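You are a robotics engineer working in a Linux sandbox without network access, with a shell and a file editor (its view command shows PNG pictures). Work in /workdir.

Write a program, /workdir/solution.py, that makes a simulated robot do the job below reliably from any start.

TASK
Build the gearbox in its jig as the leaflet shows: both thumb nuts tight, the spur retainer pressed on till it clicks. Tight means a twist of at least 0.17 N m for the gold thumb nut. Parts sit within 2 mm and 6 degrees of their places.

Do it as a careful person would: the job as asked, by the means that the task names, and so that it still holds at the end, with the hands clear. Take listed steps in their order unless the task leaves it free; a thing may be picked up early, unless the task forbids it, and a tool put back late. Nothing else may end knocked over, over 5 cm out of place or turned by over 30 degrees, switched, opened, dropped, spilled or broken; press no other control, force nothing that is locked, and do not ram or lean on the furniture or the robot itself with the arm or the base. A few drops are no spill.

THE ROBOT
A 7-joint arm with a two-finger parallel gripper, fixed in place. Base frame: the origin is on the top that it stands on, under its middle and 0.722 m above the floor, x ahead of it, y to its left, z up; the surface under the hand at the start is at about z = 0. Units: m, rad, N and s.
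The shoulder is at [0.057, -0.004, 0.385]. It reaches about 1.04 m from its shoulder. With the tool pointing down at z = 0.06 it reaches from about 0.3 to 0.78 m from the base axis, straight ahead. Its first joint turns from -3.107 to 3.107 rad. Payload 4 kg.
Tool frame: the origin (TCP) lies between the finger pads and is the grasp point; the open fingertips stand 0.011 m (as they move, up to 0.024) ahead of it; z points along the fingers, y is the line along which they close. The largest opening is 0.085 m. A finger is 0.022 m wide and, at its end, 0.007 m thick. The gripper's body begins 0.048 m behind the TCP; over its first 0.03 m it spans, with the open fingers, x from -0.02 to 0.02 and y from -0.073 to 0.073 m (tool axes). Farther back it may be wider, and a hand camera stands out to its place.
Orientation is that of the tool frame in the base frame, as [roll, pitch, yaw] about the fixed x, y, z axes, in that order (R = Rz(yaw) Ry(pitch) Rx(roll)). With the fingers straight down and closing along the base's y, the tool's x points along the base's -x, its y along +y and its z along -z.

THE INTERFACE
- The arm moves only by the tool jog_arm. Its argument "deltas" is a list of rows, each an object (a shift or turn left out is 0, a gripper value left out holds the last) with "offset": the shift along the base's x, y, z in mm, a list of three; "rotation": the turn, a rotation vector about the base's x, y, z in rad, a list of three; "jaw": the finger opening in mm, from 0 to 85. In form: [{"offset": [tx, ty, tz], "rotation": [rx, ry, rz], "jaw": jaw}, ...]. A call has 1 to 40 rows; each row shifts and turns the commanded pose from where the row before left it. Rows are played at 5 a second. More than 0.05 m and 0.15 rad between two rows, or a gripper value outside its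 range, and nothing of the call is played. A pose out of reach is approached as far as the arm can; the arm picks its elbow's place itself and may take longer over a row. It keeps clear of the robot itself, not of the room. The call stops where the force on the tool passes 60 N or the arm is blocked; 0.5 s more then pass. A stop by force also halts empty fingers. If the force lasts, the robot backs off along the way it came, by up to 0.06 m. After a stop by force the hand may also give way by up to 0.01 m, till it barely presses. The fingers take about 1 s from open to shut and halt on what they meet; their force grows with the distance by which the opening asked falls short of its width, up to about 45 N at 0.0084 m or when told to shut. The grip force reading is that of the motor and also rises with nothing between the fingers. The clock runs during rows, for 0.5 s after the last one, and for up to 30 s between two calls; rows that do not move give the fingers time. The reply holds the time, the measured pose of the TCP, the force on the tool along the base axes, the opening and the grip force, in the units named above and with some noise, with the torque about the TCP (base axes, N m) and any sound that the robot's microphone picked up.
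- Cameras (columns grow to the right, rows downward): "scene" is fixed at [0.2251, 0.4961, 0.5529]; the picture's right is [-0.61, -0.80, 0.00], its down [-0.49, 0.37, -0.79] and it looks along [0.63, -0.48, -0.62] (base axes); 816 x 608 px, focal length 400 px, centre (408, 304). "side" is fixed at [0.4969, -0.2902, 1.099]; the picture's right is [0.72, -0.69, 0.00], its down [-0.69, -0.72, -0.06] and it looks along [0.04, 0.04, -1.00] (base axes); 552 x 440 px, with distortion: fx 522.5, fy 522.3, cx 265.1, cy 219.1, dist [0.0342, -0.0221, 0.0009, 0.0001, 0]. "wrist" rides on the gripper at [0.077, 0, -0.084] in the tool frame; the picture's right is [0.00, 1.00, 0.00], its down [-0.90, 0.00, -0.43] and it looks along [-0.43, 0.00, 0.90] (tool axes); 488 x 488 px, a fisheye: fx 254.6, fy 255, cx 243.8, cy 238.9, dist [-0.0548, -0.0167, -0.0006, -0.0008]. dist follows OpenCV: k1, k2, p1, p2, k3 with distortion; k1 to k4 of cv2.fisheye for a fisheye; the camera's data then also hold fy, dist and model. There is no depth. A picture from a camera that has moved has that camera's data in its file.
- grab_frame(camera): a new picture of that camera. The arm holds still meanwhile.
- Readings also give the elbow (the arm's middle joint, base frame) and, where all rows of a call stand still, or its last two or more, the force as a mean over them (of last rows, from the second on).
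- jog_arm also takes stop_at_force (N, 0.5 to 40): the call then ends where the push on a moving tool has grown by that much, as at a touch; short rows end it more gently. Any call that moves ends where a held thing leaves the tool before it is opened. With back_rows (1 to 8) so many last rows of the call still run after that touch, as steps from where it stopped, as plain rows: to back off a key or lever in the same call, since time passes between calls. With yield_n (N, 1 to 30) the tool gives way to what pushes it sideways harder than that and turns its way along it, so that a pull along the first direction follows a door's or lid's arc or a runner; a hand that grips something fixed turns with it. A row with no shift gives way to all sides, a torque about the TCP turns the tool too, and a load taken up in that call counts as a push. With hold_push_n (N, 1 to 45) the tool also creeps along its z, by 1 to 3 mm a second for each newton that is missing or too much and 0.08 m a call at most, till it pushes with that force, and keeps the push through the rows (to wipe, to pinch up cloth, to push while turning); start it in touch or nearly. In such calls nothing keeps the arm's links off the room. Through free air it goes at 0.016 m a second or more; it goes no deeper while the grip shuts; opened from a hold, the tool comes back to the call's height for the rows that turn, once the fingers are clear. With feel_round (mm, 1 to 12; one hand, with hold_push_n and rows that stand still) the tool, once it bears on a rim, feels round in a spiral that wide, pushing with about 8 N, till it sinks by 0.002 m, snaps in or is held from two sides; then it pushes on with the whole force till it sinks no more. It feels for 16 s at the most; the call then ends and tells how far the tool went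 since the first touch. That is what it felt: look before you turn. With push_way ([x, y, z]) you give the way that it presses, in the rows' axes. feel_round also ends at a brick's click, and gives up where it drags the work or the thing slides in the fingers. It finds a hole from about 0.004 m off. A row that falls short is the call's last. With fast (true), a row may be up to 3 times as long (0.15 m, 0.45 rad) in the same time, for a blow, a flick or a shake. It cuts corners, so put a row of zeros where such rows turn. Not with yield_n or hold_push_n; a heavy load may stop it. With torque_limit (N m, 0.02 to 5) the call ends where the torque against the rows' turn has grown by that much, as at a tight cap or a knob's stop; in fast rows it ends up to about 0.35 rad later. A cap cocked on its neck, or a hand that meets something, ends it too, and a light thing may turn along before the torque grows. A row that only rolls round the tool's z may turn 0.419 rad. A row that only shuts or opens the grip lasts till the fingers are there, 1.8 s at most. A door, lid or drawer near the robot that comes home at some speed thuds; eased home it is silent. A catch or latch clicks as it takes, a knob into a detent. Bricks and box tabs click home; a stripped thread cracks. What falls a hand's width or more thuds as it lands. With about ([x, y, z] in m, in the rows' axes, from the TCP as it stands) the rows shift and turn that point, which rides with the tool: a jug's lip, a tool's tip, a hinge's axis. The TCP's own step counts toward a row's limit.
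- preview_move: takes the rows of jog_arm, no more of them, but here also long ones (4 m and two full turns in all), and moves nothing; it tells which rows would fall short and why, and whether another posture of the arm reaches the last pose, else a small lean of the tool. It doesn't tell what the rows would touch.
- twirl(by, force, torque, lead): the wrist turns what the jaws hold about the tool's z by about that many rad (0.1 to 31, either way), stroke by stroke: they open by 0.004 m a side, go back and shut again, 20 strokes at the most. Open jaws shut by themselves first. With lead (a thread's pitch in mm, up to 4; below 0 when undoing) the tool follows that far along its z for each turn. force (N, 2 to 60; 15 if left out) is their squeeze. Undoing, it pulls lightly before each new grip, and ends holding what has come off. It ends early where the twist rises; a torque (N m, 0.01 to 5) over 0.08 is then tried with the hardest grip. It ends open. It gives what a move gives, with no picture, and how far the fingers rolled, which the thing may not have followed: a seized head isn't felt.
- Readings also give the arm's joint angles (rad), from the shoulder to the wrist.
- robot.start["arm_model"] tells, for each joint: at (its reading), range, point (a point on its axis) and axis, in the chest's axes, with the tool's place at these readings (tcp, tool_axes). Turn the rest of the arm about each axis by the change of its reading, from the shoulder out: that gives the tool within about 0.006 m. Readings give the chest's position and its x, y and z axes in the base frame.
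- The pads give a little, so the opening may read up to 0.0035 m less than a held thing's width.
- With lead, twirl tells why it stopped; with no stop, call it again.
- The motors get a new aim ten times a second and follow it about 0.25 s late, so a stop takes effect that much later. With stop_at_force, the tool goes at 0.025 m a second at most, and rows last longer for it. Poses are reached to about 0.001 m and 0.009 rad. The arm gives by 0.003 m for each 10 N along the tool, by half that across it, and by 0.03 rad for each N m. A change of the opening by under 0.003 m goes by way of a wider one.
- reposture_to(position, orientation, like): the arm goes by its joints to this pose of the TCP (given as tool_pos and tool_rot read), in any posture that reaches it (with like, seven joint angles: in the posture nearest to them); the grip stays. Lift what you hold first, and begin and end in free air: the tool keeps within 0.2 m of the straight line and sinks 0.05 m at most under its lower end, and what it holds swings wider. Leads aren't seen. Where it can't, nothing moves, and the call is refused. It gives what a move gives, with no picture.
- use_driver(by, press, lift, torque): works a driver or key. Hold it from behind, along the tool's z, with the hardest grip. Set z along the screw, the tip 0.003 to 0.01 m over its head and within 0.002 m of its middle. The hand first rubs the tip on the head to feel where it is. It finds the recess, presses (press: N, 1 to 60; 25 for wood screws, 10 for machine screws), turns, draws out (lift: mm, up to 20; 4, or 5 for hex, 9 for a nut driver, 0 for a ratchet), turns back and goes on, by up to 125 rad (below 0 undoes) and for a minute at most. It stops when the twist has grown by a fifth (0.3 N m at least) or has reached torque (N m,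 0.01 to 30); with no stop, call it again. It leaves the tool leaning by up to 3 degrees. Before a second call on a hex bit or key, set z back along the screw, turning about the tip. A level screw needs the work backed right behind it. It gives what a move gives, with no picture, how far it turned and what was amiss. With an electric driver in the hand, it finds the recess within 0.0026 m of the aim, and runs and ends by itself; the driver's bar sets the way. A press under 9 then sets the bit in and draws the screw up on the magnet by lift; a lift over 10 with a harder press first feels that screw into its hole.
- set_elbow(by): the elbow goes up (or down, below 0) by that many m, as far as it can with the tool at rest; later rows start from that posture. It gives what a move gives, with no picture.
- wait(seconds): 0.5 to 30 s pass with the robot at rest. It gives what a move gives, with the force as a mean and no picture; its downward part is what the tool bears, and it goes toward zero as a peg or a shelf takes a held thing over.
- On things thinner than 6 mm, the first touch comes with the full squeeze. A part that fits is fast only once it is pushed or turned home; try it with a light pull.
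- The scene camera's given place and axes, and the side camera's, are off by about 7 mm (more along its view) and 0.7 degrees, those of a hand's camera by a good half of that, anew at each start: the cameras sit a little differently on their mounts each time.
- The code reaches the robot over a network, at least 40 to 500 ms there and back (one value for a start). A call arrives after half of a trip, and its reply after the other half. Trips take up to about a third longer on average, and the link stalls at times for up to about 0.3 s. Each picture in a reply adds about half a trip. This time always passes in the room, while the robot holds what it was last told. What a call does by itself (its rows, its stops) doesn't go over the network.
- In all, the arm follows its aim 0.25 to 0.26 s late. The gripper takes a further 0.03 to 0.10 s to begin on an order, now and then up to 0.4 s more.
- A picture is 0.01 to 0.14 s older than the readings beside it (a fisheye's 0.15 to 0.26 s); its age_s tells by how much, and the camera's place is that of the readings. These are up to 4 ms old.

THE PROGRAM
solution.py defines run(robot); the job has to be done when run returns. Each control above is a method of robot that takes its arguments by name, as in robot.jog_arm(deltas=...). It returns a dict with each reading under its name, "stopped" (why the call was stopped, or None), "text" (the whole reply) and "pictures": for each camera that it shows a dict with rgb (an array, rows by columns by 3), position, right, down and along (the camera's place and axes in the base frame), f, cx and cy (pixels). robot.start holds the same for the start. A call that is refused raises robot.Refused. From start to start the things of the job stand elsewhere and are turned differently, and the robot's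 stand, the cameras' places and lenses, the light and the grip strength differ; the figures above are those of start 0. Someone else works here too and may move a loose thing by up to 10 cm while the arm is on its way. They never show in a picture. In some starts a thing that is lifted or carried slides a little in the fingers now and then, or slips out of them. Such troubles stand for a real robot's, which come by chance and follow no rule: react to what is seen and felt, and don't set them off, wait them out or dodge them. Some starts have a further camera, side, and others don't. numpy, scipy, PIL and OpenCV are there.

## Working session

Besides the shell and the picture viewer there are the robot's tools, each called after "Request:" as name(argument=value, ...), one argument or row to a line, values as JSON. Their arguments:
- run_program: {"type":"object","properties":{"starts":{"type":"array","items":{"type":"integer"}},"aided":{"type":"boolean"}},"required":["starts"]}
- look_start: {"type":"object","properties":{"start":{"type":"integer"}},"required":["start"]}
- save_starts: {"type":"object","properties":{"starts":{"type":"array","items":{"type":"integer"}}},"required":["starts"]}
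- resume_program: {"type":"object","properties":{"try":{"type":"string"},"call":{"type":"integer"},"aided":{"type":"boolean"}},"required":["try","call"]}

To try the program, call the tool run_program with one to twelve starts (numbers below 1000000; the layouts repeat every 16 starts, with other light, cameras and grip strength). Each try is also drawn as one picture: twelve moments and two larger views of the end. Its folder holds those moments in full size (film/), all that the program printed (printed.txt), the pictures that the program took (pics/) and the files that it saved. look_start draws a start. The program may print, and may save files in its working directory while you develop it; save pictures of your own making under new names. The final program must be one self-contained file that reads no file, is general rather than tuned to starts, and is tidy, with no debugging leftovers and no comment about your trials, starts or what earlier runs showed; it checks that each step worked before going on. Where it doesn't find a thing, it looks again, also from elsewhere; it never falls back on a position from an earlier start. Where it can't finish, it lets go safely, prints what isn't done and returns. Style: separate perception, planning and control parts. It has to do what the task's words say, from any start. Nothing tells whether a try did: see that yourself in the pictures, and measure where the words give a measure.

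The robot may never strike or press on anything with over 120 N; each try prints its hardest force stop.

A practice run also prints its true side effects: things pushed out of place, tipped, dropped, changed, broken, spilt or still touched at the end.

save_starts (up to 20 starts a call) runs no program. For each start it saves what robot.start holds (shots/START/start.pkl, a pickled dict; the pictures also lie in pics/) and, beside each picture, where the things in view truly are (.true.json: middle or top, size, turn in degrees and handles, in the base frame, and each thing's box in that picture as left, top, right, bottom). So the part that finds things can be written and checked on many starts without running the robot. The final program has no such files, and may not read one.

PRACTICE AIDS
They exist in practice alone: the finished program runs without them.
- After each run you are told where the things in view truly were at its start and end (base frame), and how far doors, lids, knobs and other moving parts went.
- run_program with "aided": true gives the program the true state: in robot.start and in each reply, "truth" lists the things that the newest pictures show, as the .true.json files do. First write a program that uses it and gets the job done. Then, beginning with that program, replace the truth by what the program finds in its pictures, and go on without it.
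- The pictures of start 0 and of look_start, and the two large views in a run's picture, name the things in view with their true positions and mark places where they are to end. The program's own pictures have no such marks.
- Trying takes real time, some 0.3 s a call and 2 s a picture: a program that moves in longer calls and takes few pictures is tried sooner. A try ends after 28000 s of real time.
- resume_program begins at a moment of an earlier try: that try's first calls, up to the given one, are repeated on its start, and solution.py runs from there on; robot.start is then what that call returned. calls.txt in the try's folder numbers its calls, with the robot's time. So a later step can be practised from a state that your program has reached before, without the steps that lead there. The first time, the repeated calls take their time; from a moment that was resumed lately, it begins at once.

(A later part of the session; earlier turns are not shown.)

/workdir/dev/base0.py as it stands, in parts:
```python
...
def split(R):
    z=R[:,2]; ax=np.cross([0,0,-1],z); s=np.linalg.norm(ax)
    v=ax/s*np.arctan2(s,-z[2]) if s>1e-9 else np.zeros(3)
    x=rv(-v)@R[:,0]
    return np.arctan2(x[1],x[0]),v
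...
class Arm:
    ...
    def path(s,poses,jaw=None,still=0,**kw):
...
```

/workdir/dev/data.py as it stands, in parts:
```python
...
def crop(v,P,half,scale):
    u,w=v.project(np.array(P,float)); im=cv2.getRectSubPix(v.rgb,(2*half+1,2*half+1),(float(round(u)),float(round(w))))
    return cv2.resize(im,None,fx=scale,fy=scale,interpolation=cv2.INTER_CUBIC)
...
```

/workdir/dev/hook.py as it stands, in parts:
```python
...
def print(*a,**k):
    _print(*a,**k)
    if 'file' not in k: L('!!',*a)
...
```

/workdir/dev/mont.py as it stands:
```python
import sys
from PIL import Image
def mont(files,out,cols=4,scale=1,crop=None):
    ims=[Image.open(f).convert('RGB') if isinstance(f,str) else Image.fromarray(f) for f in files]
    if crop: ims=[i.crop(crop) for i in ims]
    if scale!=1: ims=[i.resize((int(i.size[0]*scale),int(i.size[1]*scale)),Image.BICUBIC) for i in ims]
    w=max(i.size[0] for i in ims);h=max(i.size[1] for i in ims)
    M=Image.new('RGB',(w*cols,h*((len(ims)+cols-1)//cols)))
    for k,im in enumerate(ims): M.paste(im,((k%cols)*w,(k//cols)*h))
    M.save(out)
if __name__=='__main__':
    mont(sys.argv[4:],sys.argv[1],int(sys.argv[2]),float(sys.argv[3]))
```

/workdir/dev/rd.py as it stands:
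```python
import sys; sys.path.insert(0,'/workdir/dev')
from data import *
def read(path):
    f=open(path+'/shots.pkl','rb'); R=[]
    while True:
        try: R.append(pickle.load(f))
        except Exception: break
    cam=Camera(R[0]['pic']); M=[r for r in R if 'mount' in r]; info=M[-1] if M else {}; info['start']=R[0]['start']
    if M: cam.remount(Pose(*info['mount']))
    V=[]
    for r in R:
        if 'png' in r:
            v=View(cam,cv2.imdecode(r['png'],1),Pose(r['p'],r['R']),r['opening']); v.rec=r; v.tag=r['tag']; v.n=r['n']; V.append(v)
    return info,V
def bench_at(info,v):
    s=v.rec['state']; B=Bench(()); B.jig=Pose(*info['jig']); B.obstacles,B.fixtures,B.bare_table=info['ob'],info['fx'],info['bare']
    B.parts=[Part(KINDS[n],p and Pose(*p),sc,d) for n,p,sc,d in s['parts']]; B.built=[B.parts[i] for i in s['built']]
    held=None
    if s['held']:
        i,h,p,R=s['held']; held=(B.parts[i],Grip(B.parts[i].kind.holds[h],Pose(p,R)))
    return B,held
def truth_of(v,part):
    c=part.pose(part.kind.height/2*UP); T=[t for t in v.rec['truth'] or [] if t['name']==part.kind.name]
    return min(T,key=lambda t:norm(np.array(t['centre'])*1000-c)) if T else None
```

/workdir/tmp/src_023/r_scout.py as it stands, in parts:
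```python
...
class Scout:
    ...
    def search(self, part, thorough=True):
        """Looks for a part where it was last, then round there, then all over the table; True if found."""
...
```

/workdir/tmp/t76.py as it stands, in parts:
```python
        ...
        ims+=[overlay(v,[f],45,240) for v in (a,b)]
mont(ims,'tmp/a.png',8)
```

```bash
cd /workdir; grep -v through runs/023_start90/log.txt | awk '/idler pin call/{f=1} f' | cut -c1-210 | head -60; cat dev/data.py
```

```text
 313.7 ===== 3 idler pin call 179 cpu 103
 313.7  plan  direct True w 8 lean 0 tip 9.5 q [ 0.1  0.9  0.   1.9 -0.   0.4 -1. ]
 320.3   refit #39 confirm True idler pin s0.50 at [500.9  66.8  10.7] tilt 0 ERR [-1.1 -0.2 -0.3] ttilt 0
 330.9   grasp True 8 False 8.0 29.6 F [-0.1 -0.1 -0.1]
 336.4   SLID jog_arm t 337.6 [-0.6 -0.6 27.5] tilt 0 open 20.5
 337.6 !! FORCED DROP idler pin hover [ 0.1 -0.4 -0. ]
 337.6 !! idler pin: forced
 362.9  inspect #42 idler pin False guess [395.9 -20.9  11. ] 0.00 | idler pin s0.27 at [395.9 -20.5  31.7] tilt 0 ERR [-0.1 -0.5 -0.3] ttilt 0
 412.5  inspect #46 idler pin False guess [472.8 150.8  11.4] 0.17 | idler pin s-0.15 at [466.7 164.9   9.1] tilt 15 ERR [ 70.7 184.9 -22.9] ttilt 0
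 418.2  inspect #48 idler pin False guess [424.6 122.3  11.2] 0.10 | idler pin s-0.16 at [410.2 138.3   3.8] tilt 90 ERR [ 14.2 158.3 -28.2] ttilt 0
 439.1  inspect #51 idler pin True guess [434.1  73.8  23. ] 0.10 | idler pin s0.30 at [445.6  77.9  15.8] tilt 90 ERR [ 49.6  97.9 -16.2] ttilt 0
 592.1  inspect #66 idler pin True guess [ 347.4 -131.2   23. ] 0.11 | idler pin s0.28 at [ 355.1 -127.4   15.8] tilt 90 ERR [ -40.9 -107.4  -16.2] ttilt 0
 622.5  inspect #69 idler pin True guess [ 279.  -337.3   11. ] 0.09 | idler pin s0.30 at [ 289.6 -344.6   10.7] tilt 0
 652.2  inspect #72 idler pin False guess [ 268.3 -451.7    3.8] 0.08 | idler pin s0.25 at [ 253.5 -452.8    3.8] tilt 90
 670.5   gearbox #74 True 2 s0.44 play [ 0.7 -0.9]  ERR [-0.3 -0.3 -0.5] ttilt 0 dyaw -0.2
 670.5  plan  direct False w 8 lean 55 tip 1.5 q [ 0.3  1.3  0.   1.   0.1  1.5 -0.7]
 684.3   refit #75 confirm True idler pin s0.45 at [454.5  82.2  15.8] tilt 90 ERR [ 58.5 102.2 -16.2] ttilt 0
 693.5   grasp False 8 False 0.1 24.1 F [ 0.1 -0.2  0.1]
 696.1 !! idler pin: the fingers did not get hold of it
 725.3  inspect #78 idler pin True guess [445.9  77.9  15.8] 0.00 | idler pin s0.31 at [435.8  82.4  19.1] tilt 28 ERR [ 39.8 102.4 -12.9] ttilt 0
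 725.3  plan  direct False w 8 lean 0 tip 9.5 q [0.6 1.  0.  2.1 1.3 0.5 0. ]
 737.1   refit #79 confirm True idler pin s0.32 at [438.4  90.1  19.1] tilt 28 ERR [ 42.4 110.1 -12.9] ttilt 0
 745.2   grasp False 8 False 0.1 24.0 F [0.  0.2 0.2]
 747.9 !! idler pin: the fingers did not get hold of it
 776.4  inspect #82 idler pin True guess [435.8  82.5  19.3] 0.00 | idler pin s0.29 at [445.6  78.7  15.8] tilt 90 ERR [ 49.6  98.7 -16.2] ttilt 0
 776.4  plan  direct False w 8 lean 55 tip 9.5 q [ 0.3  1.3  0.   1.2  0.1  1.4 -0.4]
 792.0   refit #83 confirm True idler pin s0.46 at [453.1  84.2  15.8] tilt 90 ERR [ 57.1 104.2 -16.2] ttilt 0
 800.4   grasp False 8 False 0.2 24.4 F [-0.1 -0.1  0. ]
 803.1 !! idler pin: the fingers did not get hold of it
 850.4  inspect #87 idler pin False guess [428.3 127.2  10.9] 0.16 | idler pin s-0.11 at [415.9 128.4   3.8] tilt 90 ERR [ 19.9 148.4 -28.2] ttilt 0
 859.0  inspect #89 idler pin False guess [586.3 226.2   9.8] 0.09 | idler pin s-0.14 at [579.9 242.8   3.8] tilt 90
 881.4  inspect #92 idler pin True guess [437.4  77.8  23. ] 0.08 | idler pin s0.29 at [445.3  78.8  15.8] tilt 90 ERR [ 49.3  98.8 -16.2] ttilt 0
 946.3  inspect #95 idler pin False guess [ 347.4 -131.2   23. ] 0.11 | idler pin s0.24 at [ 352.1 -129.1   15.8] tilt 90 ERR [ -43.9 -109.1  -16.2] ttilt 0
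 976.5  inspect #98 idler pin True guess [ 279.  -337.3   11. ] 0.09 | idler pin s0.29 at [ 290.8 -345.4   10.7] tilt 0
1006.3  inspect #101 idler pin False guess [ 268.3 -451.7    3.8] 0.08 | idler pin s0.23 at [ 254.2 -455.     3.8] tilt 90
1118.9  inspect #116 idler pin True guess [ 254.2 -313.    11. ] 0.09 | idler pin s0.35 at [ 264.5 -317.6    3.8] tilt 90
1118.9  plan  direct False w 21.0 lean 90 tip 21.6 q [-1.   0.9  0.   2.1 -0.   0.2  1.8]
1138.9   refit #117 confirm True idler pin s0.32 at [ 264.6 -317.2    3.8] tilt 90
1145.5   creep False [ 0.  -0.3  2.1] F [-0.1  0.   0.5]
1146.8 !! idler pin: the hand met something on the way
1170.4  inspect #120 idler pin True guess [ 264.7 -317.8    3.8] 0.00 | idler pin s0.31 at [ 260.6 -313.1    3.8] tilt 90
1170.4  plan  direct False w 22.0 lean 90 tip 20.6 q [-1.   0.9  0.   2.1 -0.   0.1  2.1]
1182.5   refit #121 confirm True idler pin s0.38 at [ 260.  -312.6    3.8] tilt 90
1194.3   creep True [ 1.3 -1.1  1.7] F [ 2.7 -4.1 27.3]
1195.9   grasp False 22.0 True 0.0 23.9 F [ 5.3 -3.9 27.7]
1199.2 !! idler pin: the fingers did not get hold of it
1223.1  inspect #124 idler pin True guess [ 260.9 -313.3    3.8] 0.00 | idler pin s0.32 at [ 264.5 -317.1    3.8] tilt 90
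1223.1  plan  direct False w 22.0 lean 90 tip 20.6 q [-1.   0.9  0.   2.1 -0.   0.2  2.1]
1239.8   refit #125 confirm True idler pin s0.34 at [ 264.5 -316.9    3.8] tilt 90
1245.7   creep False [ 0.6 -0.1  2.1] F [0.3 1.1 1.4]
1246.9 !! idler pin: the hand met something on the way
1308.2  inspect #130 idler pin False guess [ 209.9 -381.9   11. ] 0.18 | idler pin s0.24 at [ 208.8 -384.4    3.8] tilt 90
1325.9  inspect #132 idler pin False guess [ 375.6 -191.9   11.5] 0.16 | idler pin s-0.10 at [ 386.9 -214.2   14.2] tilt 14
1342.1  inspect #135 idler pin True guess [ 254.4 -309.9   11. ] 0.16 | idler pin s0.30 at [ 262.4 -316.3    3.8] tilt 90
1389.2  inspect #138 idler pin True guess [ 278.6 -337.2   11. ] 0.11 | idler pin s0.32 at [ 288.3 -341.3    3.8] tilt 90
1411.3  inspect #141 idler pin False guess [ 347.5 -131.7   23. ] 0.10 | idler pin s0.24 at [ 351.1 -129.5   15.8] tilt 90 ERR [ -44.9 -109.5  -16.2] ttilt 0
1537.0  inspect #160 idler pin False guess [  96.3 -539.9   11. ] 0.35 | idler pin s0.16 at [ 100.  -526.1    3.8] tilt 90
1537.0  plan  direct False w 21.0 lean 90 tip -7.1 q [-1.   0.9  0.   2.  -0.   0.2 -1.3]
1558.7   refit #161 confirm True idler pin s0.42 at [ 288.  -340.6    3.8] tilt 90
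1570.7   creep True [-1.4  1.4  1.1] F [-4.   5.6 29.2]
import sys,pickle,time,glob; sys.path.insert(0,'/workdir/dev')
from sol import *
from mont import mont
np.set_printoptions(precision=2,suppress=True,linewidth=200)
def load(path):
    info,log=pickle.load(open(path+'/shots.pkl','rb')); cam=Camera(info['pic']); cam.remount(Pose(*info['mount']))
    V=[]
    for l in log:
        v=View(cam,l['rgb'],Pose(l['p'],l['R']),l['opening']); v.tag=l['tag']; v.rec=l; V.append(v)
    return info,Pose(*info['jig']),V
def crop(v,P,half,scale):
    u,w=v.project(np.array(P,float)); im=cv2.getRectSubPix(v.rgb,(2*half+1,2*half+1),(float(round(u)),float(round(w))))
    return cv2.resize(im,None,fx=scale,fy=scale,interpolation=cv2.INTER_CUBIC)
RUNS=['runs/010_start0']+[f'runs/011_start{s}' for s in (1,2,3,5,6,7,9,10,11,13,14)]
KINDS={k.name:k for k in (CASE,COVER,BLUE_BEARING,RED_BEARING,PIN,IDLER,DIFF,SHAFT,NUT,SLIPPER,SPUR,RETAINER)}
def overlay(v,parts,half,size,centre=None):
    c=v.project(parts[0].pose(parts[0].kind.height/2*UP) if centre is None else centre).round(); sc=size/(2*half+1)
    im=cv2.resize(cv2.getRectSubPix(v.rgb,(2*half+1,2*half+1),tuple(map(float,c))),(size,size),interpolation=cv2.INTER_CUBIC)
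    for p in parts:
        cues,pts,*_=p.edges(v.pose.p); ok=~p.hides(pts,v.pose.p)
        for cue,q in zip(cues[ok],(v.project(pts[ok])-c+half+.5)*sc-.5): cv2.circle(im,tuple(int(round(a*8)) for a in q),8,(0,255,0) if cue=='edge' else (255,0,255),-1,cv2.LINE_AA,3)
    return im
```

```bash
cd /workdir; grep -h "twirl" runs/023_start81/log.txt | cut -c1-330; echo; for s in 80 82 83 84; do grep -h "twirl" runs/023_start$s/log.txt | sed 's/the twist at the wrist//; s/fingers rolled//' | cut -c1-260; echo; done
```

```text
1031.4   >> twirl fingers rolled: 16.232 / strokes: 6 F [-0.4, -0.6, 0.2] q7 0.35->-2.94 moved [ 0.2 -1.4 -3.2] None
1099.0   >> twirl fingers rolled: 15.533 / strokes: 6 F [0.3, 0.2, 0.0] q7 -2.95->-2.81 moved [ 0.7  0.5 -1.8] None
1172.1   >> twirl fingers rolled: 7.33 / strokes: 6 F [0.1, -1.2, -1.0] q7 -2.80->-3.06 moved [ 5.9 -0.1 -0.5] None
1242.9   >> twirl stopped: the force on the tool passed its limit at 60 N (the readings are from after the stop) / fingers rolled: 0.0 / strokes: 0 F [-0.5, -1.0, 0.1] q7 -3.06->0.06 moved [-12.9  -8.9  -5.8] the force on the tool passed its limit at 60 N (the readings are from after the stop); the commanded pose is now the meas
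1284.7   >> twirl fingers rolled: 0.192 / strokes: 2 / stopped: the twist at the wrist rose to the torque asked for F [-0.2, 0.5, -0.3] q7 -1.22->-1.56 moved [ 0.4 -0.2  0.3] the twist at the wrist rose to the torque asked for
1372.0   >> twirl fingers rolled: 14.835 / strokes: 6 F [-0.3, 0.2, 0.8] q7 -1.39->-2.96 moved [ 0.5 -0.9 -1.6] None
1434.7   >> twirl fingers rolled: 15.708 / strokes: 6 F [0.2, 0.1, 0.0] q7 -2.94->-2.94 moved [ 0.  -1.3 -1.7] None
1507.1   >> twirl fingers rolled: 7.4 / strokes: 5 / stopped: the twist at the wrist rose to the torque asked for F [0.7, -0.6, 0.1] q7 -2.94->-0.83 moved [-0.4 -0.2 -0.7] the twist at the wrist rose to the torque asked for

 880.7   >> twirl : 14.661 / strokes: 6 F [0.8, 0.3, -0.4] q7 -1.03->-2.75 moved [ 0.1 -0.2 -1.8] None
 942.0   >> twirl : 15.708 / strokes: 6 F [0.2, 0.4, 0.2] q7 -2.74->-2.74 moved [ 1.1  0.9 -1.2] None
1014.3   >> twirl : 7.854 / strokes: 5 / stopped:  rose to the torque asked for F [-1.2, -1.0, -0.3] q7 -2.72->-0.84 moved [ 0.3  0.  -1.5] the twist at the wrist rose to the torque asked for
1210.9   >> twirl : 14.137 / strokes: 6 F [-0.4, -0.3, -0.1] q7 -2.09->-2.89 moved [ 0.6  0.5 -1.3] None
1273.0   >> twirl : 15.708 / strokes: 6 F [0.1, -1.3, 0.0] q7 -2.87->-2.83 moved [ 0.2  1.2 -2.4] None
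1345.3   >> twirl : 7.854 / strokes: 5 / stopped:  rose to the torque asked for F [-0.5, -0.1, 1.2] q7 -2.84->-1.03 moved [ 1.1  1.  -0.4] the twist at the wrist rose to the torque asked for

 876.7   >> twirl : 16.057 / strokes: 6 F [-1.0, 0.0, 0.3] q7 0.54->-2.75 moved [-0.3 -1.1 -2.5] None
 942.0   >> twirl : 15.708 / strokes: 6 F [0.2, 0.4, 0.3] q7 -2.76->-2.77 moved [-0.1  0.5 -1.4] None
1014.1   >> twirl : 10.629 / strokes: 8 F [0.7, 0.4, 0.3] q7 -2.76->-1.02 moved [-1.1 -1.8 -2. ] None
1094.8   >> twirl : 0.035 / strokes: 2 / stopped:  rose to the torque asked for F [0.6, -0.4, 0.5] q7 -1.03->-1.12 moved [-0.5 -0.3  0. ] the twist at the wrist rose to the torque asked for
1220.4   >> twirl : 14.835 / strokes: 6 F [-0.1, -0.1, -0.3] q7 -1.20->-2.83 moved [-0.3  0.2 -2.2] None
1284.2   >> twirl : 15.708 / strokes: 6 F [-0.6, 0.0, -0.3] q7 -2.84->-2.81 moved [-0.4 -0.1 -2.1] None
1357.0   >> twirl : 7.889 / strokes: 5 / stopped:  rose to the torque asked for F [0.4, 0.1, 1.0] q7 -2.81->-0.95 moved [ 0.3  0.4 -0.2] the twist at the wrist rose to the torque asked for

 868.6   >> twirl : 16.232 / strokes: 6 F [1.0, -0.1, 0.3] q7 0.53->-2.72 moved [-2.4  0.8 -2.8] None
 932.9   >> twirl : 15.708 / strokes: 6 F [0.4, -0.7, 0.0] q7 -2.73->-2.73 moved [-2.3  0.9 -2.2] None
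1007.2   >> twirl : 6.301 / strokes: 5 / stopped:  rose to the torque asked for F [-1.0, -1.3, -0.4] q7 -2.72->-0.10 moved [-2.5  0.2 -1.1] the twist at the wrist rose to the torque asked for
1133.7   >> twirl : 14.835 / strokes: 6 F [-1.1, -0.4, 0.5] q7 -1.25->-2.68 moved [ 1.4  0.6 -1.3] None
1196.2   >> twirl : 15.882 / strokes: 6 F [-0.6, 0.3, 0.1] q7 -2.69->-2.83 moved [ 0.9  0.6 -2.2] None
1270.3   >> twirl : 7.418 / strokes: 5 / stopped:  rose to the torque asked for F [1.0, 0.6, 0.0] q7 -2.83->-0.52 moved [ 2.3 -0.4 -0.8] the twist at the wrist rose to the torque asked for

grep: runs/023_start84/log.txt: No such file or directory
```

```bash
cd /workdir; cat > tmp/t80.py <<'E'
import re,glob,numpy as np
R=[]
for f in sorted(glob.glob('runs/0[12][0-9]_start*/log.txt')):
    if f[5:8]<'016': continue
    for l in open(f):
        m=re.search(r'twirl.*rolled: ([-\d.]+) / strokes: (\d+).*q7 ([-\d.]+)->([-\d.]+) moved \[(.*?)\] (.*)',l)
        if m: R.append((f[5:-8],float(m[1]),int(m[2]),float(m[3]),float(m[4]),np.array(m[5].split(),float),m[6][:30]))
print(len(R))
for r in sorted(R,key=lambda r:r[4])[:12]: print(r)
print()
for r in sorted(R,key=lambda r:-np.hypot(*r[5][:2]))[:12]: print(r)
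print()
for r in R:
    if r[1]<13 and r[6]=='None': print(r)
E
python3 tmp/t80.py; python3 dev/scan.py 023 2>&1 | cut -c1-200 | head -60
```

```text
226
('017_start54', 9.442, 6, -2.72, -3.06, array([-3.1, -0.6, -0.8]), 'None')
('017_start56', 7.156, 6, -2.9, -3.06, array([ 0.2, -4.2, -0.4]), 'None')
('023_start81', 7.33, 6, -2.8, -3.06, array([ 5.9, -0.1, -0.5]), 'None')
('018_start73', 10.647, 6, -2.62, -3.05, array([-1.5,  0.7, -0.5]), 'None')
('023_start85', 12.566, 6, -2.81, -3.01, array([-0.9,  1.3, -1.3]), 'None')
('018_start65', 14.137, 6, -2.07, -2.97, array([-0.3, -0.4, -2.5]), 'None')
('016_start33', 14.835, 6, -1.39, -2.96, array([ 0.7,  0.4, -2.3]), 'None')
('023_start81', 14.835, 6, -1.39, -2.96, array([ 0.5, -0.9, -1.6]), 'None')
('016_start33', 16.232, 6, 0.36, -2.94, array([ 0.9, -0.2, -2.8]), 'None')
('018_start65', 16.232, 6, 0.35, -2.94, array([ 0.7,  1.4, -1.7]), 'None')
('018_start74', 10.472, 6, -2.78, -2.94, array([-0.7, -0.8, -0.8]), 'None')
('023_start81', 16.232, 6, 0.35, -2.94, array([ 0.2, -1.4, -3.2]), 'None')

('023_start81', 0.0, 0, -3.06, 0.06, array([-12.9,  -8.9,  -5.8]), 'the force on the tool passed i')
('023_start81', 7.33, 6, -2.8, -3.06, array([ 5.9, -0.1, -0.5]), 'None')
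('017_start56', 7.156, 6, -2.9, -3.06, array([ 0.2, -4.2, -0.4]), 'None')
('017_start54', 9.442, 6, -2.72, -3.06, array([-3.1, -0.6, -0.8]), 'None')
('017_start54', 15.708, 6, -2.72, -2.7, array([-3. ,  0. , -1.4]), 'None')
('017_start63', 15.708, 6, -2.75, -2.77, array([ 0.7,  2.9, -1.9]), 'None')
('018_start65', 15.533, 6, -2.95, -2.81, array([-0.8,  2.8, -1.2]), 'None')
('017_start59', 6.51, 5, -2.7, -0.18, array([-1.1, -2.6, -0.9]), 'the twist at the wrist rose to')
('016_start45', 15.882, 6, -2.65, -2.79, array([-2.5,  1.3, -3.1]), 'None')
('023_start83', 16.232, 6, 0.53, -2.72, array([-2.4,  0.8, -2.8]), 'None')
('023_start83', 6.301, 5, -2.72, -0.1, array([-2.5,  0.2, -1.1]), 'the twist at the wrist rose to')
('017_start60', 16.232, 6, 0.54, -2.68, array([-2.3,  0.9, -1.2]), 'None')

('016_start37', 12.566, 5, -2.72, -2.72, array([ 0.1, -0.7, -1.1]), 'None')
('016_start37', 12.566, 5, -2.79, -2.8, array([0.4, 0.3, 0. ]), 'None')
('017_start54', 9.442, 6, -2.72, -3.06, array([-3.1, -0.6, -0.8]), 'None')
('017_start56', 7.156, 6, -2.9, -3.06, array([ 0.2, -4.2, -0.4]), 'None')
('017_start56', 8.5, 7, -2.75, -0.37, array([-0.8,  0.3, -1.7]), 'None')
('017_start58', 12.566, 5, -2.71, -2.68, array([-2. ,  1.4,  0.9]), 'None')
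('017_start58', 11.205, 6, -2.77, -0.87, array([ 0.5,  0.2, -0.8]), 'None')
('018_start67', 12.566, 5, -2.74, -2.76, array([-0.4,  0.8, -1.2]), 'None')
('018_start67', 11.222, 6, -2.82, -0.76, array([-0.3,  1.8,  0.1]), 'None')
('018_start73', 10.647, 6, -2.62, -3.05, array([-1.5,  0.7, -0.5]), 'None')
('018_start73', 10.612, 6, -2.88, -1.75, array([ 0.8, -0.3, -0.8]), 'None')
('018_start74', 10.472, 6, -2.78, -2.94, array([-0.7, -0.8, -0.8]), 'None')
('023_start81', 7.33, 6, -2.8, -3.06, array([ 5.9, -0.1, -0.5]), 'None')
('023_start82', 10.629, 8, -2.76, -1.02, array([-1.1, -1.8, -2. ]), 'None')
('023_start85', 12.566, 6, -2.81, -3.01, array([-0.9,  1.3, -1.3]), 'None')
80 2:slid[-13.2 -22.2 45.2] tilt 180 | 2:FORCED DROP small red bearin | 2:forced | 4: place shift [ 0.4 -0.7 0. ]  | 5:slid[-2.7 24.8 53.4] tilt 0 | 5:FORCED DROP differential gea | 5:forced | 6:slid[
81 map: REFUSED reposture_to [0.047628384509691 | map: REFUSED reposture_to [0.029429188721797 | map: REFUSED reposture_to [0.045659008920265 | map:insF x4 | map: REFUSED reposture_to [-0.093387437151
82 0:slid[-0.7 -4.3 25. ] tilt 6 | 0:FORCED DROP gearbox case hov | 0:forced | 2:slid[-46.9 16.9 44.8] tilt 180 | 2:FORCED DROP small red bearin | 2:forced | 2:insF | 2:feel | 4:slid[-33.6 7.6 51.7] t
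83 2:feel | 3:slid[ 8.5 19.9 55.8] tilt 90 | 3:FORCED DROP idler pin at [-4 | 3:forced | 7:slid[-3.9 15.1 99.1] tilt 3 | 7:FORCED DROP gearbox cover at | 7:forced | 7:insF | 7:slid[-0.3 0.4 -1.6] tilt
85 1:feel | 2:feel | 3:slid[-9.9 -2. 48.2] tilt 28 | 3:FORCED DROP idler pin at [-5 | 3:forced | 4: place shift [0.6 0.2 0. ]  | 6:slid[-47.1 62.8 76.8] tilt 99 | 6:FORCED DROP top shaft at [-3 | 6:fo
86 0:slid[-2.7 -0.3 29. ] tilt 0 | 0:FORCED DROP gearbox case hov | 0:forced | 2:feel | 3:confi s0.49 [ 1.7  0.  -0.3] | 4:slid[-12.2 4.9 62.9] tilt 0 | 4:FORCED DROP idler gear at [2 | 4:forced | 5:s
87 map:insF | 1:slid[-0.9 -0.3 24.2] tilt 0 | 1:FORCED DROP large blue beari | 1:forced | 3:it slipped out of the finger | 3:insF | 4:slid[31.2 95. 62.7] tilt 0 | 4:FORCED DROP idler gear hover | 4:fo
89 3:slid[-9.4 4.8 29.3] tilt 0 | 3:FORCED DROP idler pin at [ 3 | 3:forced | 3:insF x16 | 3: REFUSED reposture_to [-0.07674431506955 | 3:confi s0.47 [-28.  125.1  -9.3] | 3:the fingers did not get ho
90 0:feel | 3:slid[-0.6 -0.6 27.5] tilt 0 | 3:FORCED DROP idler pin hover  | 3:forced | 3:insF x17 | 3:confi s0.45 [ 58.5 102.2 -16.2] | 3:the fingers did not get hold x6 | 3:confi s0.32 [ 42.4 110.1 
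91 map:insF | 1:feel | 2:feel | 3:slid[ 1.3 0.3 -2.9] tilt 6 | 3:feel | 8:slid[103.5 -19. 82.7] tilt 179 | 8:FORCED DROP gold thumb nut h | 8:forced | 8:insF | 8:feel | 9:it is upside down | 10: place
93 1:slid[-57.3 -8.4 40.8] tilt 161 | 1:FORCED DROP large blue beari | 1:forced | 1:insF | 1:feel | 2:slid[-4.6 0.9 44.9] tilt 0 | 2:FORCED DROP small red bearin | 2:forced | 3:slid[-56.8 67.8 54.6] t
94 3:slid[ 28. -13.6 56.3] tilt 90 | 3:FORCED DROP idler pin at [   | 3:forced | 3:insF x4 | 3:confi s0.52 [ 1.9 -1.2 -0.2] | 3:slid[ 2.3 -0.1 -0.7] tilt 90 | 7:slid[ 18.1 101.6 102.1] tilt 179 | 7:FO
```

```bash
cd /workdir; for s in 017_start54 017_start56 018_start73 023_start85 018_start74; do grep -h "twirl\|!!.*nut" runs/$s/log.txt | sed 's/the twist at the wrist//; s/fingers rolled//' | cut -c1-230; echo; done; grep -n "twirl" runs/023_start81/calls.txt | head; sed -n '/twirl/,+3p' runs/023_start81/calls.txt | cut -c1-200 | head -30
```

```text
 628.3   >> twirl : 17.279 / strokes: 6 F [-0.1, -1.2, -0.3] q7 1.40->-2.71 moved [-0.8 -1.  -2.8] None
 693.6   >> twirl : 15.708 / strokes: 6 F [-0.5, -0.7, -0.1] q7 -2.72->-2.70 moved [-3.   0.  -1.4] None
 765.8   >> twirl : 9.442 / strokes: 6 F [0.3, -0.4, -0.4] q7 -2.72->-3.06 moved [-3.1 -0.6 -0.8] None
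 829.6   >> twirl : 0.192 / strokes: 2 / stopped:  rose to the torque asked for F [-0.7, 0.2, 0.5] q7 -3.05->-0.46 moved [-0.8 -0.1  0.3] the twist at the wrist rose to the torque asked for
 926.4   >> twirl : 15.708 / strokes: 6 F [-0.3, -0.2, 0.3] q7 -0.48->-2.65 moved [-0.7  0.2 -1.9] None
 990.1   >> twirl : 15.708 / strokes: 6 F [-0.6, 0.3, 0.8] q7 -2.68->-2.66 moved [-0.2  0.6 -2.4] None
1063.2   >> twirl : 7.889 / strokes: 5 / stopped:  rose to the torque asked for F [0.0, 0.0, -0.1] q7 -2.68->-0.73 moved [ 0.3  1.6 -1.4] the twist at the wrist rose to the torque asked for

 748.3   >> twirl : 16.232 / strokes: 6 F [0.0, 0.2, 0.0] q7 0.02->-2.90 moved [-0.6 -0.5 -2.7] None
 815.8   >> twirl : 15.708 / strokes: 6 F [-0.4, 0.6, -0.7] q7 -2.90->-2.90 moved [-0.3  0.9 -2. ] None
 891.6   >> twirl : 7.156 / strokes: 6 F [0.7, 0.3, -0.9] q7 -2.90->-3.06 moved [ 0.2 -4.2 -0.4] None
 966.8   >> twirl : 0.384 / strokes: 2 / stopped:  rose to the torque asked for F [-0.2, 0.2, 0.3] q7 -3.06->-0.71 moved [ 0.3 -0.6  0.5] the twist at the wrist rose to the torque asked for
1082.1   >> twirl : 17.628 / strokes: 6 F [-0.5, 0.2, -1.0] q7 1.00->-2.86 moved [ 0.2  0.3 -4.1] None
1150.0   >> twirl : 15.533 / strokes: 6 F [0.0, -0.8, 0.6] q7 -2.89->-2.71 moved [ 0.8 -0.9 -1.9] None
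1223.2   >> twirl : 8.5 / strokes: 7 F [0.0, -0.2, -0.1] q7 -2.75->-0.37 moved [-0.8  0.3 -1.7] None
1298.3   >> twirl : 0.035 / strokes: 2 / stopped:  rose to the torque asked for F [0.3, -0.3, 0.5] q7 -0.38->-0.43 moved [-0.4  0.3 -0.1] the twist at the wrist rose to the torque asked for

1223.9   >> twirl : 15.184 / strokes: 6 F [-0.3, -0.1, 0.0] q7 -1.38->-2.63 moved [-0.6 -0.6 -1.2] None
1288.5   >> twirl : 15.708 / strokes: 6 F [-0.1, 0.3, -0.4] q7 -2.64->-2.64 moved [ 0.5 -0.2 -2.9] None
1363.8   >> twirl : 10.647 / strokes: 6 F [-0.3, -0.2, -0.3] q7 -2.62->-3.05 moved [-1.5  0.7 -0.5] None
1428.9   >> twirl : 0.297 / strokes: 2 / stopped:  rose to the torque asked for F [0.0, -0.2, 0.8] q7 -3.05->-0.26 moved [ 0.   0.  -2.7] the twist at the wrist rose to the torque asked for
1495.3 !! gold thumb nut: it slipped out of the fingers
1611.2 !! FORCED DROP gold thumb nut at [-12.   82.1  71.2]
1611.2 !! gold thumb nut: forced
1666.3   >> twirl : 15.359 / strokes: 6 F [0.4, -0.1, 0.4] q7 -1.05->-2.88 moved [-0.6 -0.5 -3. ] None
1728.2   >> twirl : 15.708 / strokes: 6 F [0.1, 0.2, 0.9] q7 -2.88->-2.89 moved [-1.  -0.5 -2.8] None
1802.4   >> twirl : 10.612 / strokes: 6 F [-0.1, -0.5, -0.4] q7 -2.88->-1.75 moved [ 0.8 -0.3 -0.8] None
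1876.4   >> twirl : 1.012 / strokes: 4 / stopped:  rose to the torque asked for F [0.0, -0.4, -0.6] q7 -1.76->-0.47 moved [ 0.  -0.3  0.2] the twist at the wrist rose to the torque asked for

 820.4   >> twirl : 16.232 / strokes: 6 F [0.4, 0.0, 0.1] q7 0.53->-2.85 moved [ 1.3  0.2 -1.7] None
 885.4   >> twirl : 15.533 / strokes: 6 F [1.1, -0.3, -0.2] q7 -2.85->-2.69 moved [ 0.2  1.  -2.4] None
 958.4   >> twirl : 8.133 / strokes: 7 / stopped:  rose to the torque asked for F [-0.3, 0.4, 0.3] q7 -2.69->-1.73 moved [0.5 0.4 0.3] the twist at the wrist rose to the torque asked for
1137.7   >> twirl : 17.104 / strokes: 6 F [0.0, -0.2, -0.8] q7 -2.08->-2.82 moved [-0.4  0.7 -2.4] None
1213.5   >> twirl : 15.708 / strokes: 6 F [0.5, 0.2, -0.9] q7 -2.83->-2.81 moved [ 0.2  0.5 -0.7] None
1285.4   >> twirl : 12.566 / strokes: 6 F [-0.2, 0.1, 0.0] q7 -2.81->-3.01 moved [-0.9  1.3 -1.3] None
1354.1   >> twirl : 0.908 / strokes: 2 / stopped:  rose to the torque asked for F [-0.2, -0.6, -0.5] q7 -3.01->-0.41 moved [ 0.2  0.4 -0.2] the twist at the wrist rose to the torque asked for

 788.6   >> twirl : 16.057 / strokes: 6 F [0.0, 0.0, -0.3] q7 -0.72->-2.75 moved [ 1.1  0.2 -2.4] None
 858.1   >> twirl : 15.708 / strokes: 6 F [-0.1, -0.5, -0.1] q7 -2.69->-2.68 moved [ 0.1  0.  -1.7] None
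 931.9   >> twirl : 7.016 / strokes: 5 / stopped:  rose to the torque asked for F [-0.2, -0.3, -0.1] q7 -2.74->-0.81 moved [-0.6  0.3 -2.1] the twist at the wrist rose to the torque asked for
1066.6   >> twirl : 14.661 / strokes: 6 F [-0.6, 0.3, -0.9] q7 -1.75->-2.78 moved [-1.1  1.  -1.4] None
1128.2   >> twirl : 15.708 / strokes: 6 F [-0.3, -1.0, 0.0] q7 -2.80->-2.74 moved [-0.8 -1.5 -2.3] None
1201.3   >> twirl : 10.472 / strokes: 6 F [0.9, -0.1, 0.0] q7 -2.78->-2.94 moved [-0.7 -0.8 -0.8] None
1265.0   >> twirl : 0.035 / strokes: 2 / stopped:  rose to the torque asked for F [-0.4, -0.5, 0.2] q7 -2.93->-0.67 moved [-0.3 -0.2 -0.2] the twist at the wrist rose to the torque asked for

535:535 1093.6 s twirl
541:541 1168.9 s twirl
545:545 1241.7 s twirl
547:547 1251.5 s twirl
568:568 1296.7 s twirl
620:620 1432.6 s twirl
623:623 1505.0 s twirl
626:626 1559.4 s twirl
535 1093.6 s twirl
536 1094.7 s jog_arm
537 1095.8 s jog_arm
538 1096.8 s jog_arm
541 1168.9 s twirl
542 1170.0 s jog_arm
543 1171.0 s jog_arm
544 1172.1 s jog_arm
545 1241.7 s twirl
546 1242.9 s jog_arm
547 1251.5 s twirl
548 1252.8 s jog_arm
568 1296.7 s twirl
569 1298.1 s jog_arm
570 1299.8 s jog_arm
571 1301.6 s jog_arm
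620 1432.6 s twirl
621 1433.6 s jog_arm
622 1434.7 s jog_arm
623 1505.0 s twirl
626 1559.4 s twirl
627 1560.9 s jog_arm
628 1562.6 s jog_arm
629 1564.4 s jog_arm
```

```bash
cd /workdir; cat > tmp/t81.py <<'E'
import sys; sys.path.insert(0,'/workdir/dev')
from rd import *
ims=[]
for run,ns,P in (('023_start89',(42,43,52,53,76,77),(276,245,32)),('023_start89',(113,114,115,121),(410,-37,4)),('023_start89',(47,78),(250,368,20)),('023_start90',(40,41,42,73,74),(396,-20,32)),('023_start90',(117,),(264,-317,4)),('023_start90',(49,50,51,75),(448,80,16))):
    info,V=read('runs/'+run)
    for n in ns:
        v=[v for v in V if v.n==n][0]; im=crop(v,P,50,3); cv2.putText(im,run[-2:]+' #%d'%n,(5,20),0,.6,(255,0,0),2); ims.append(im)
rows=[np.hstack((ims[i:i+6]+[0*ims[0]]*6)[:6]) for i in range(0,len(ims),6)]
cv2.imwrite('tmp/a.png',np.vstack(rows)[...,::-1])
E
python3 tmp/t81.py
```

```text
(no output)
```

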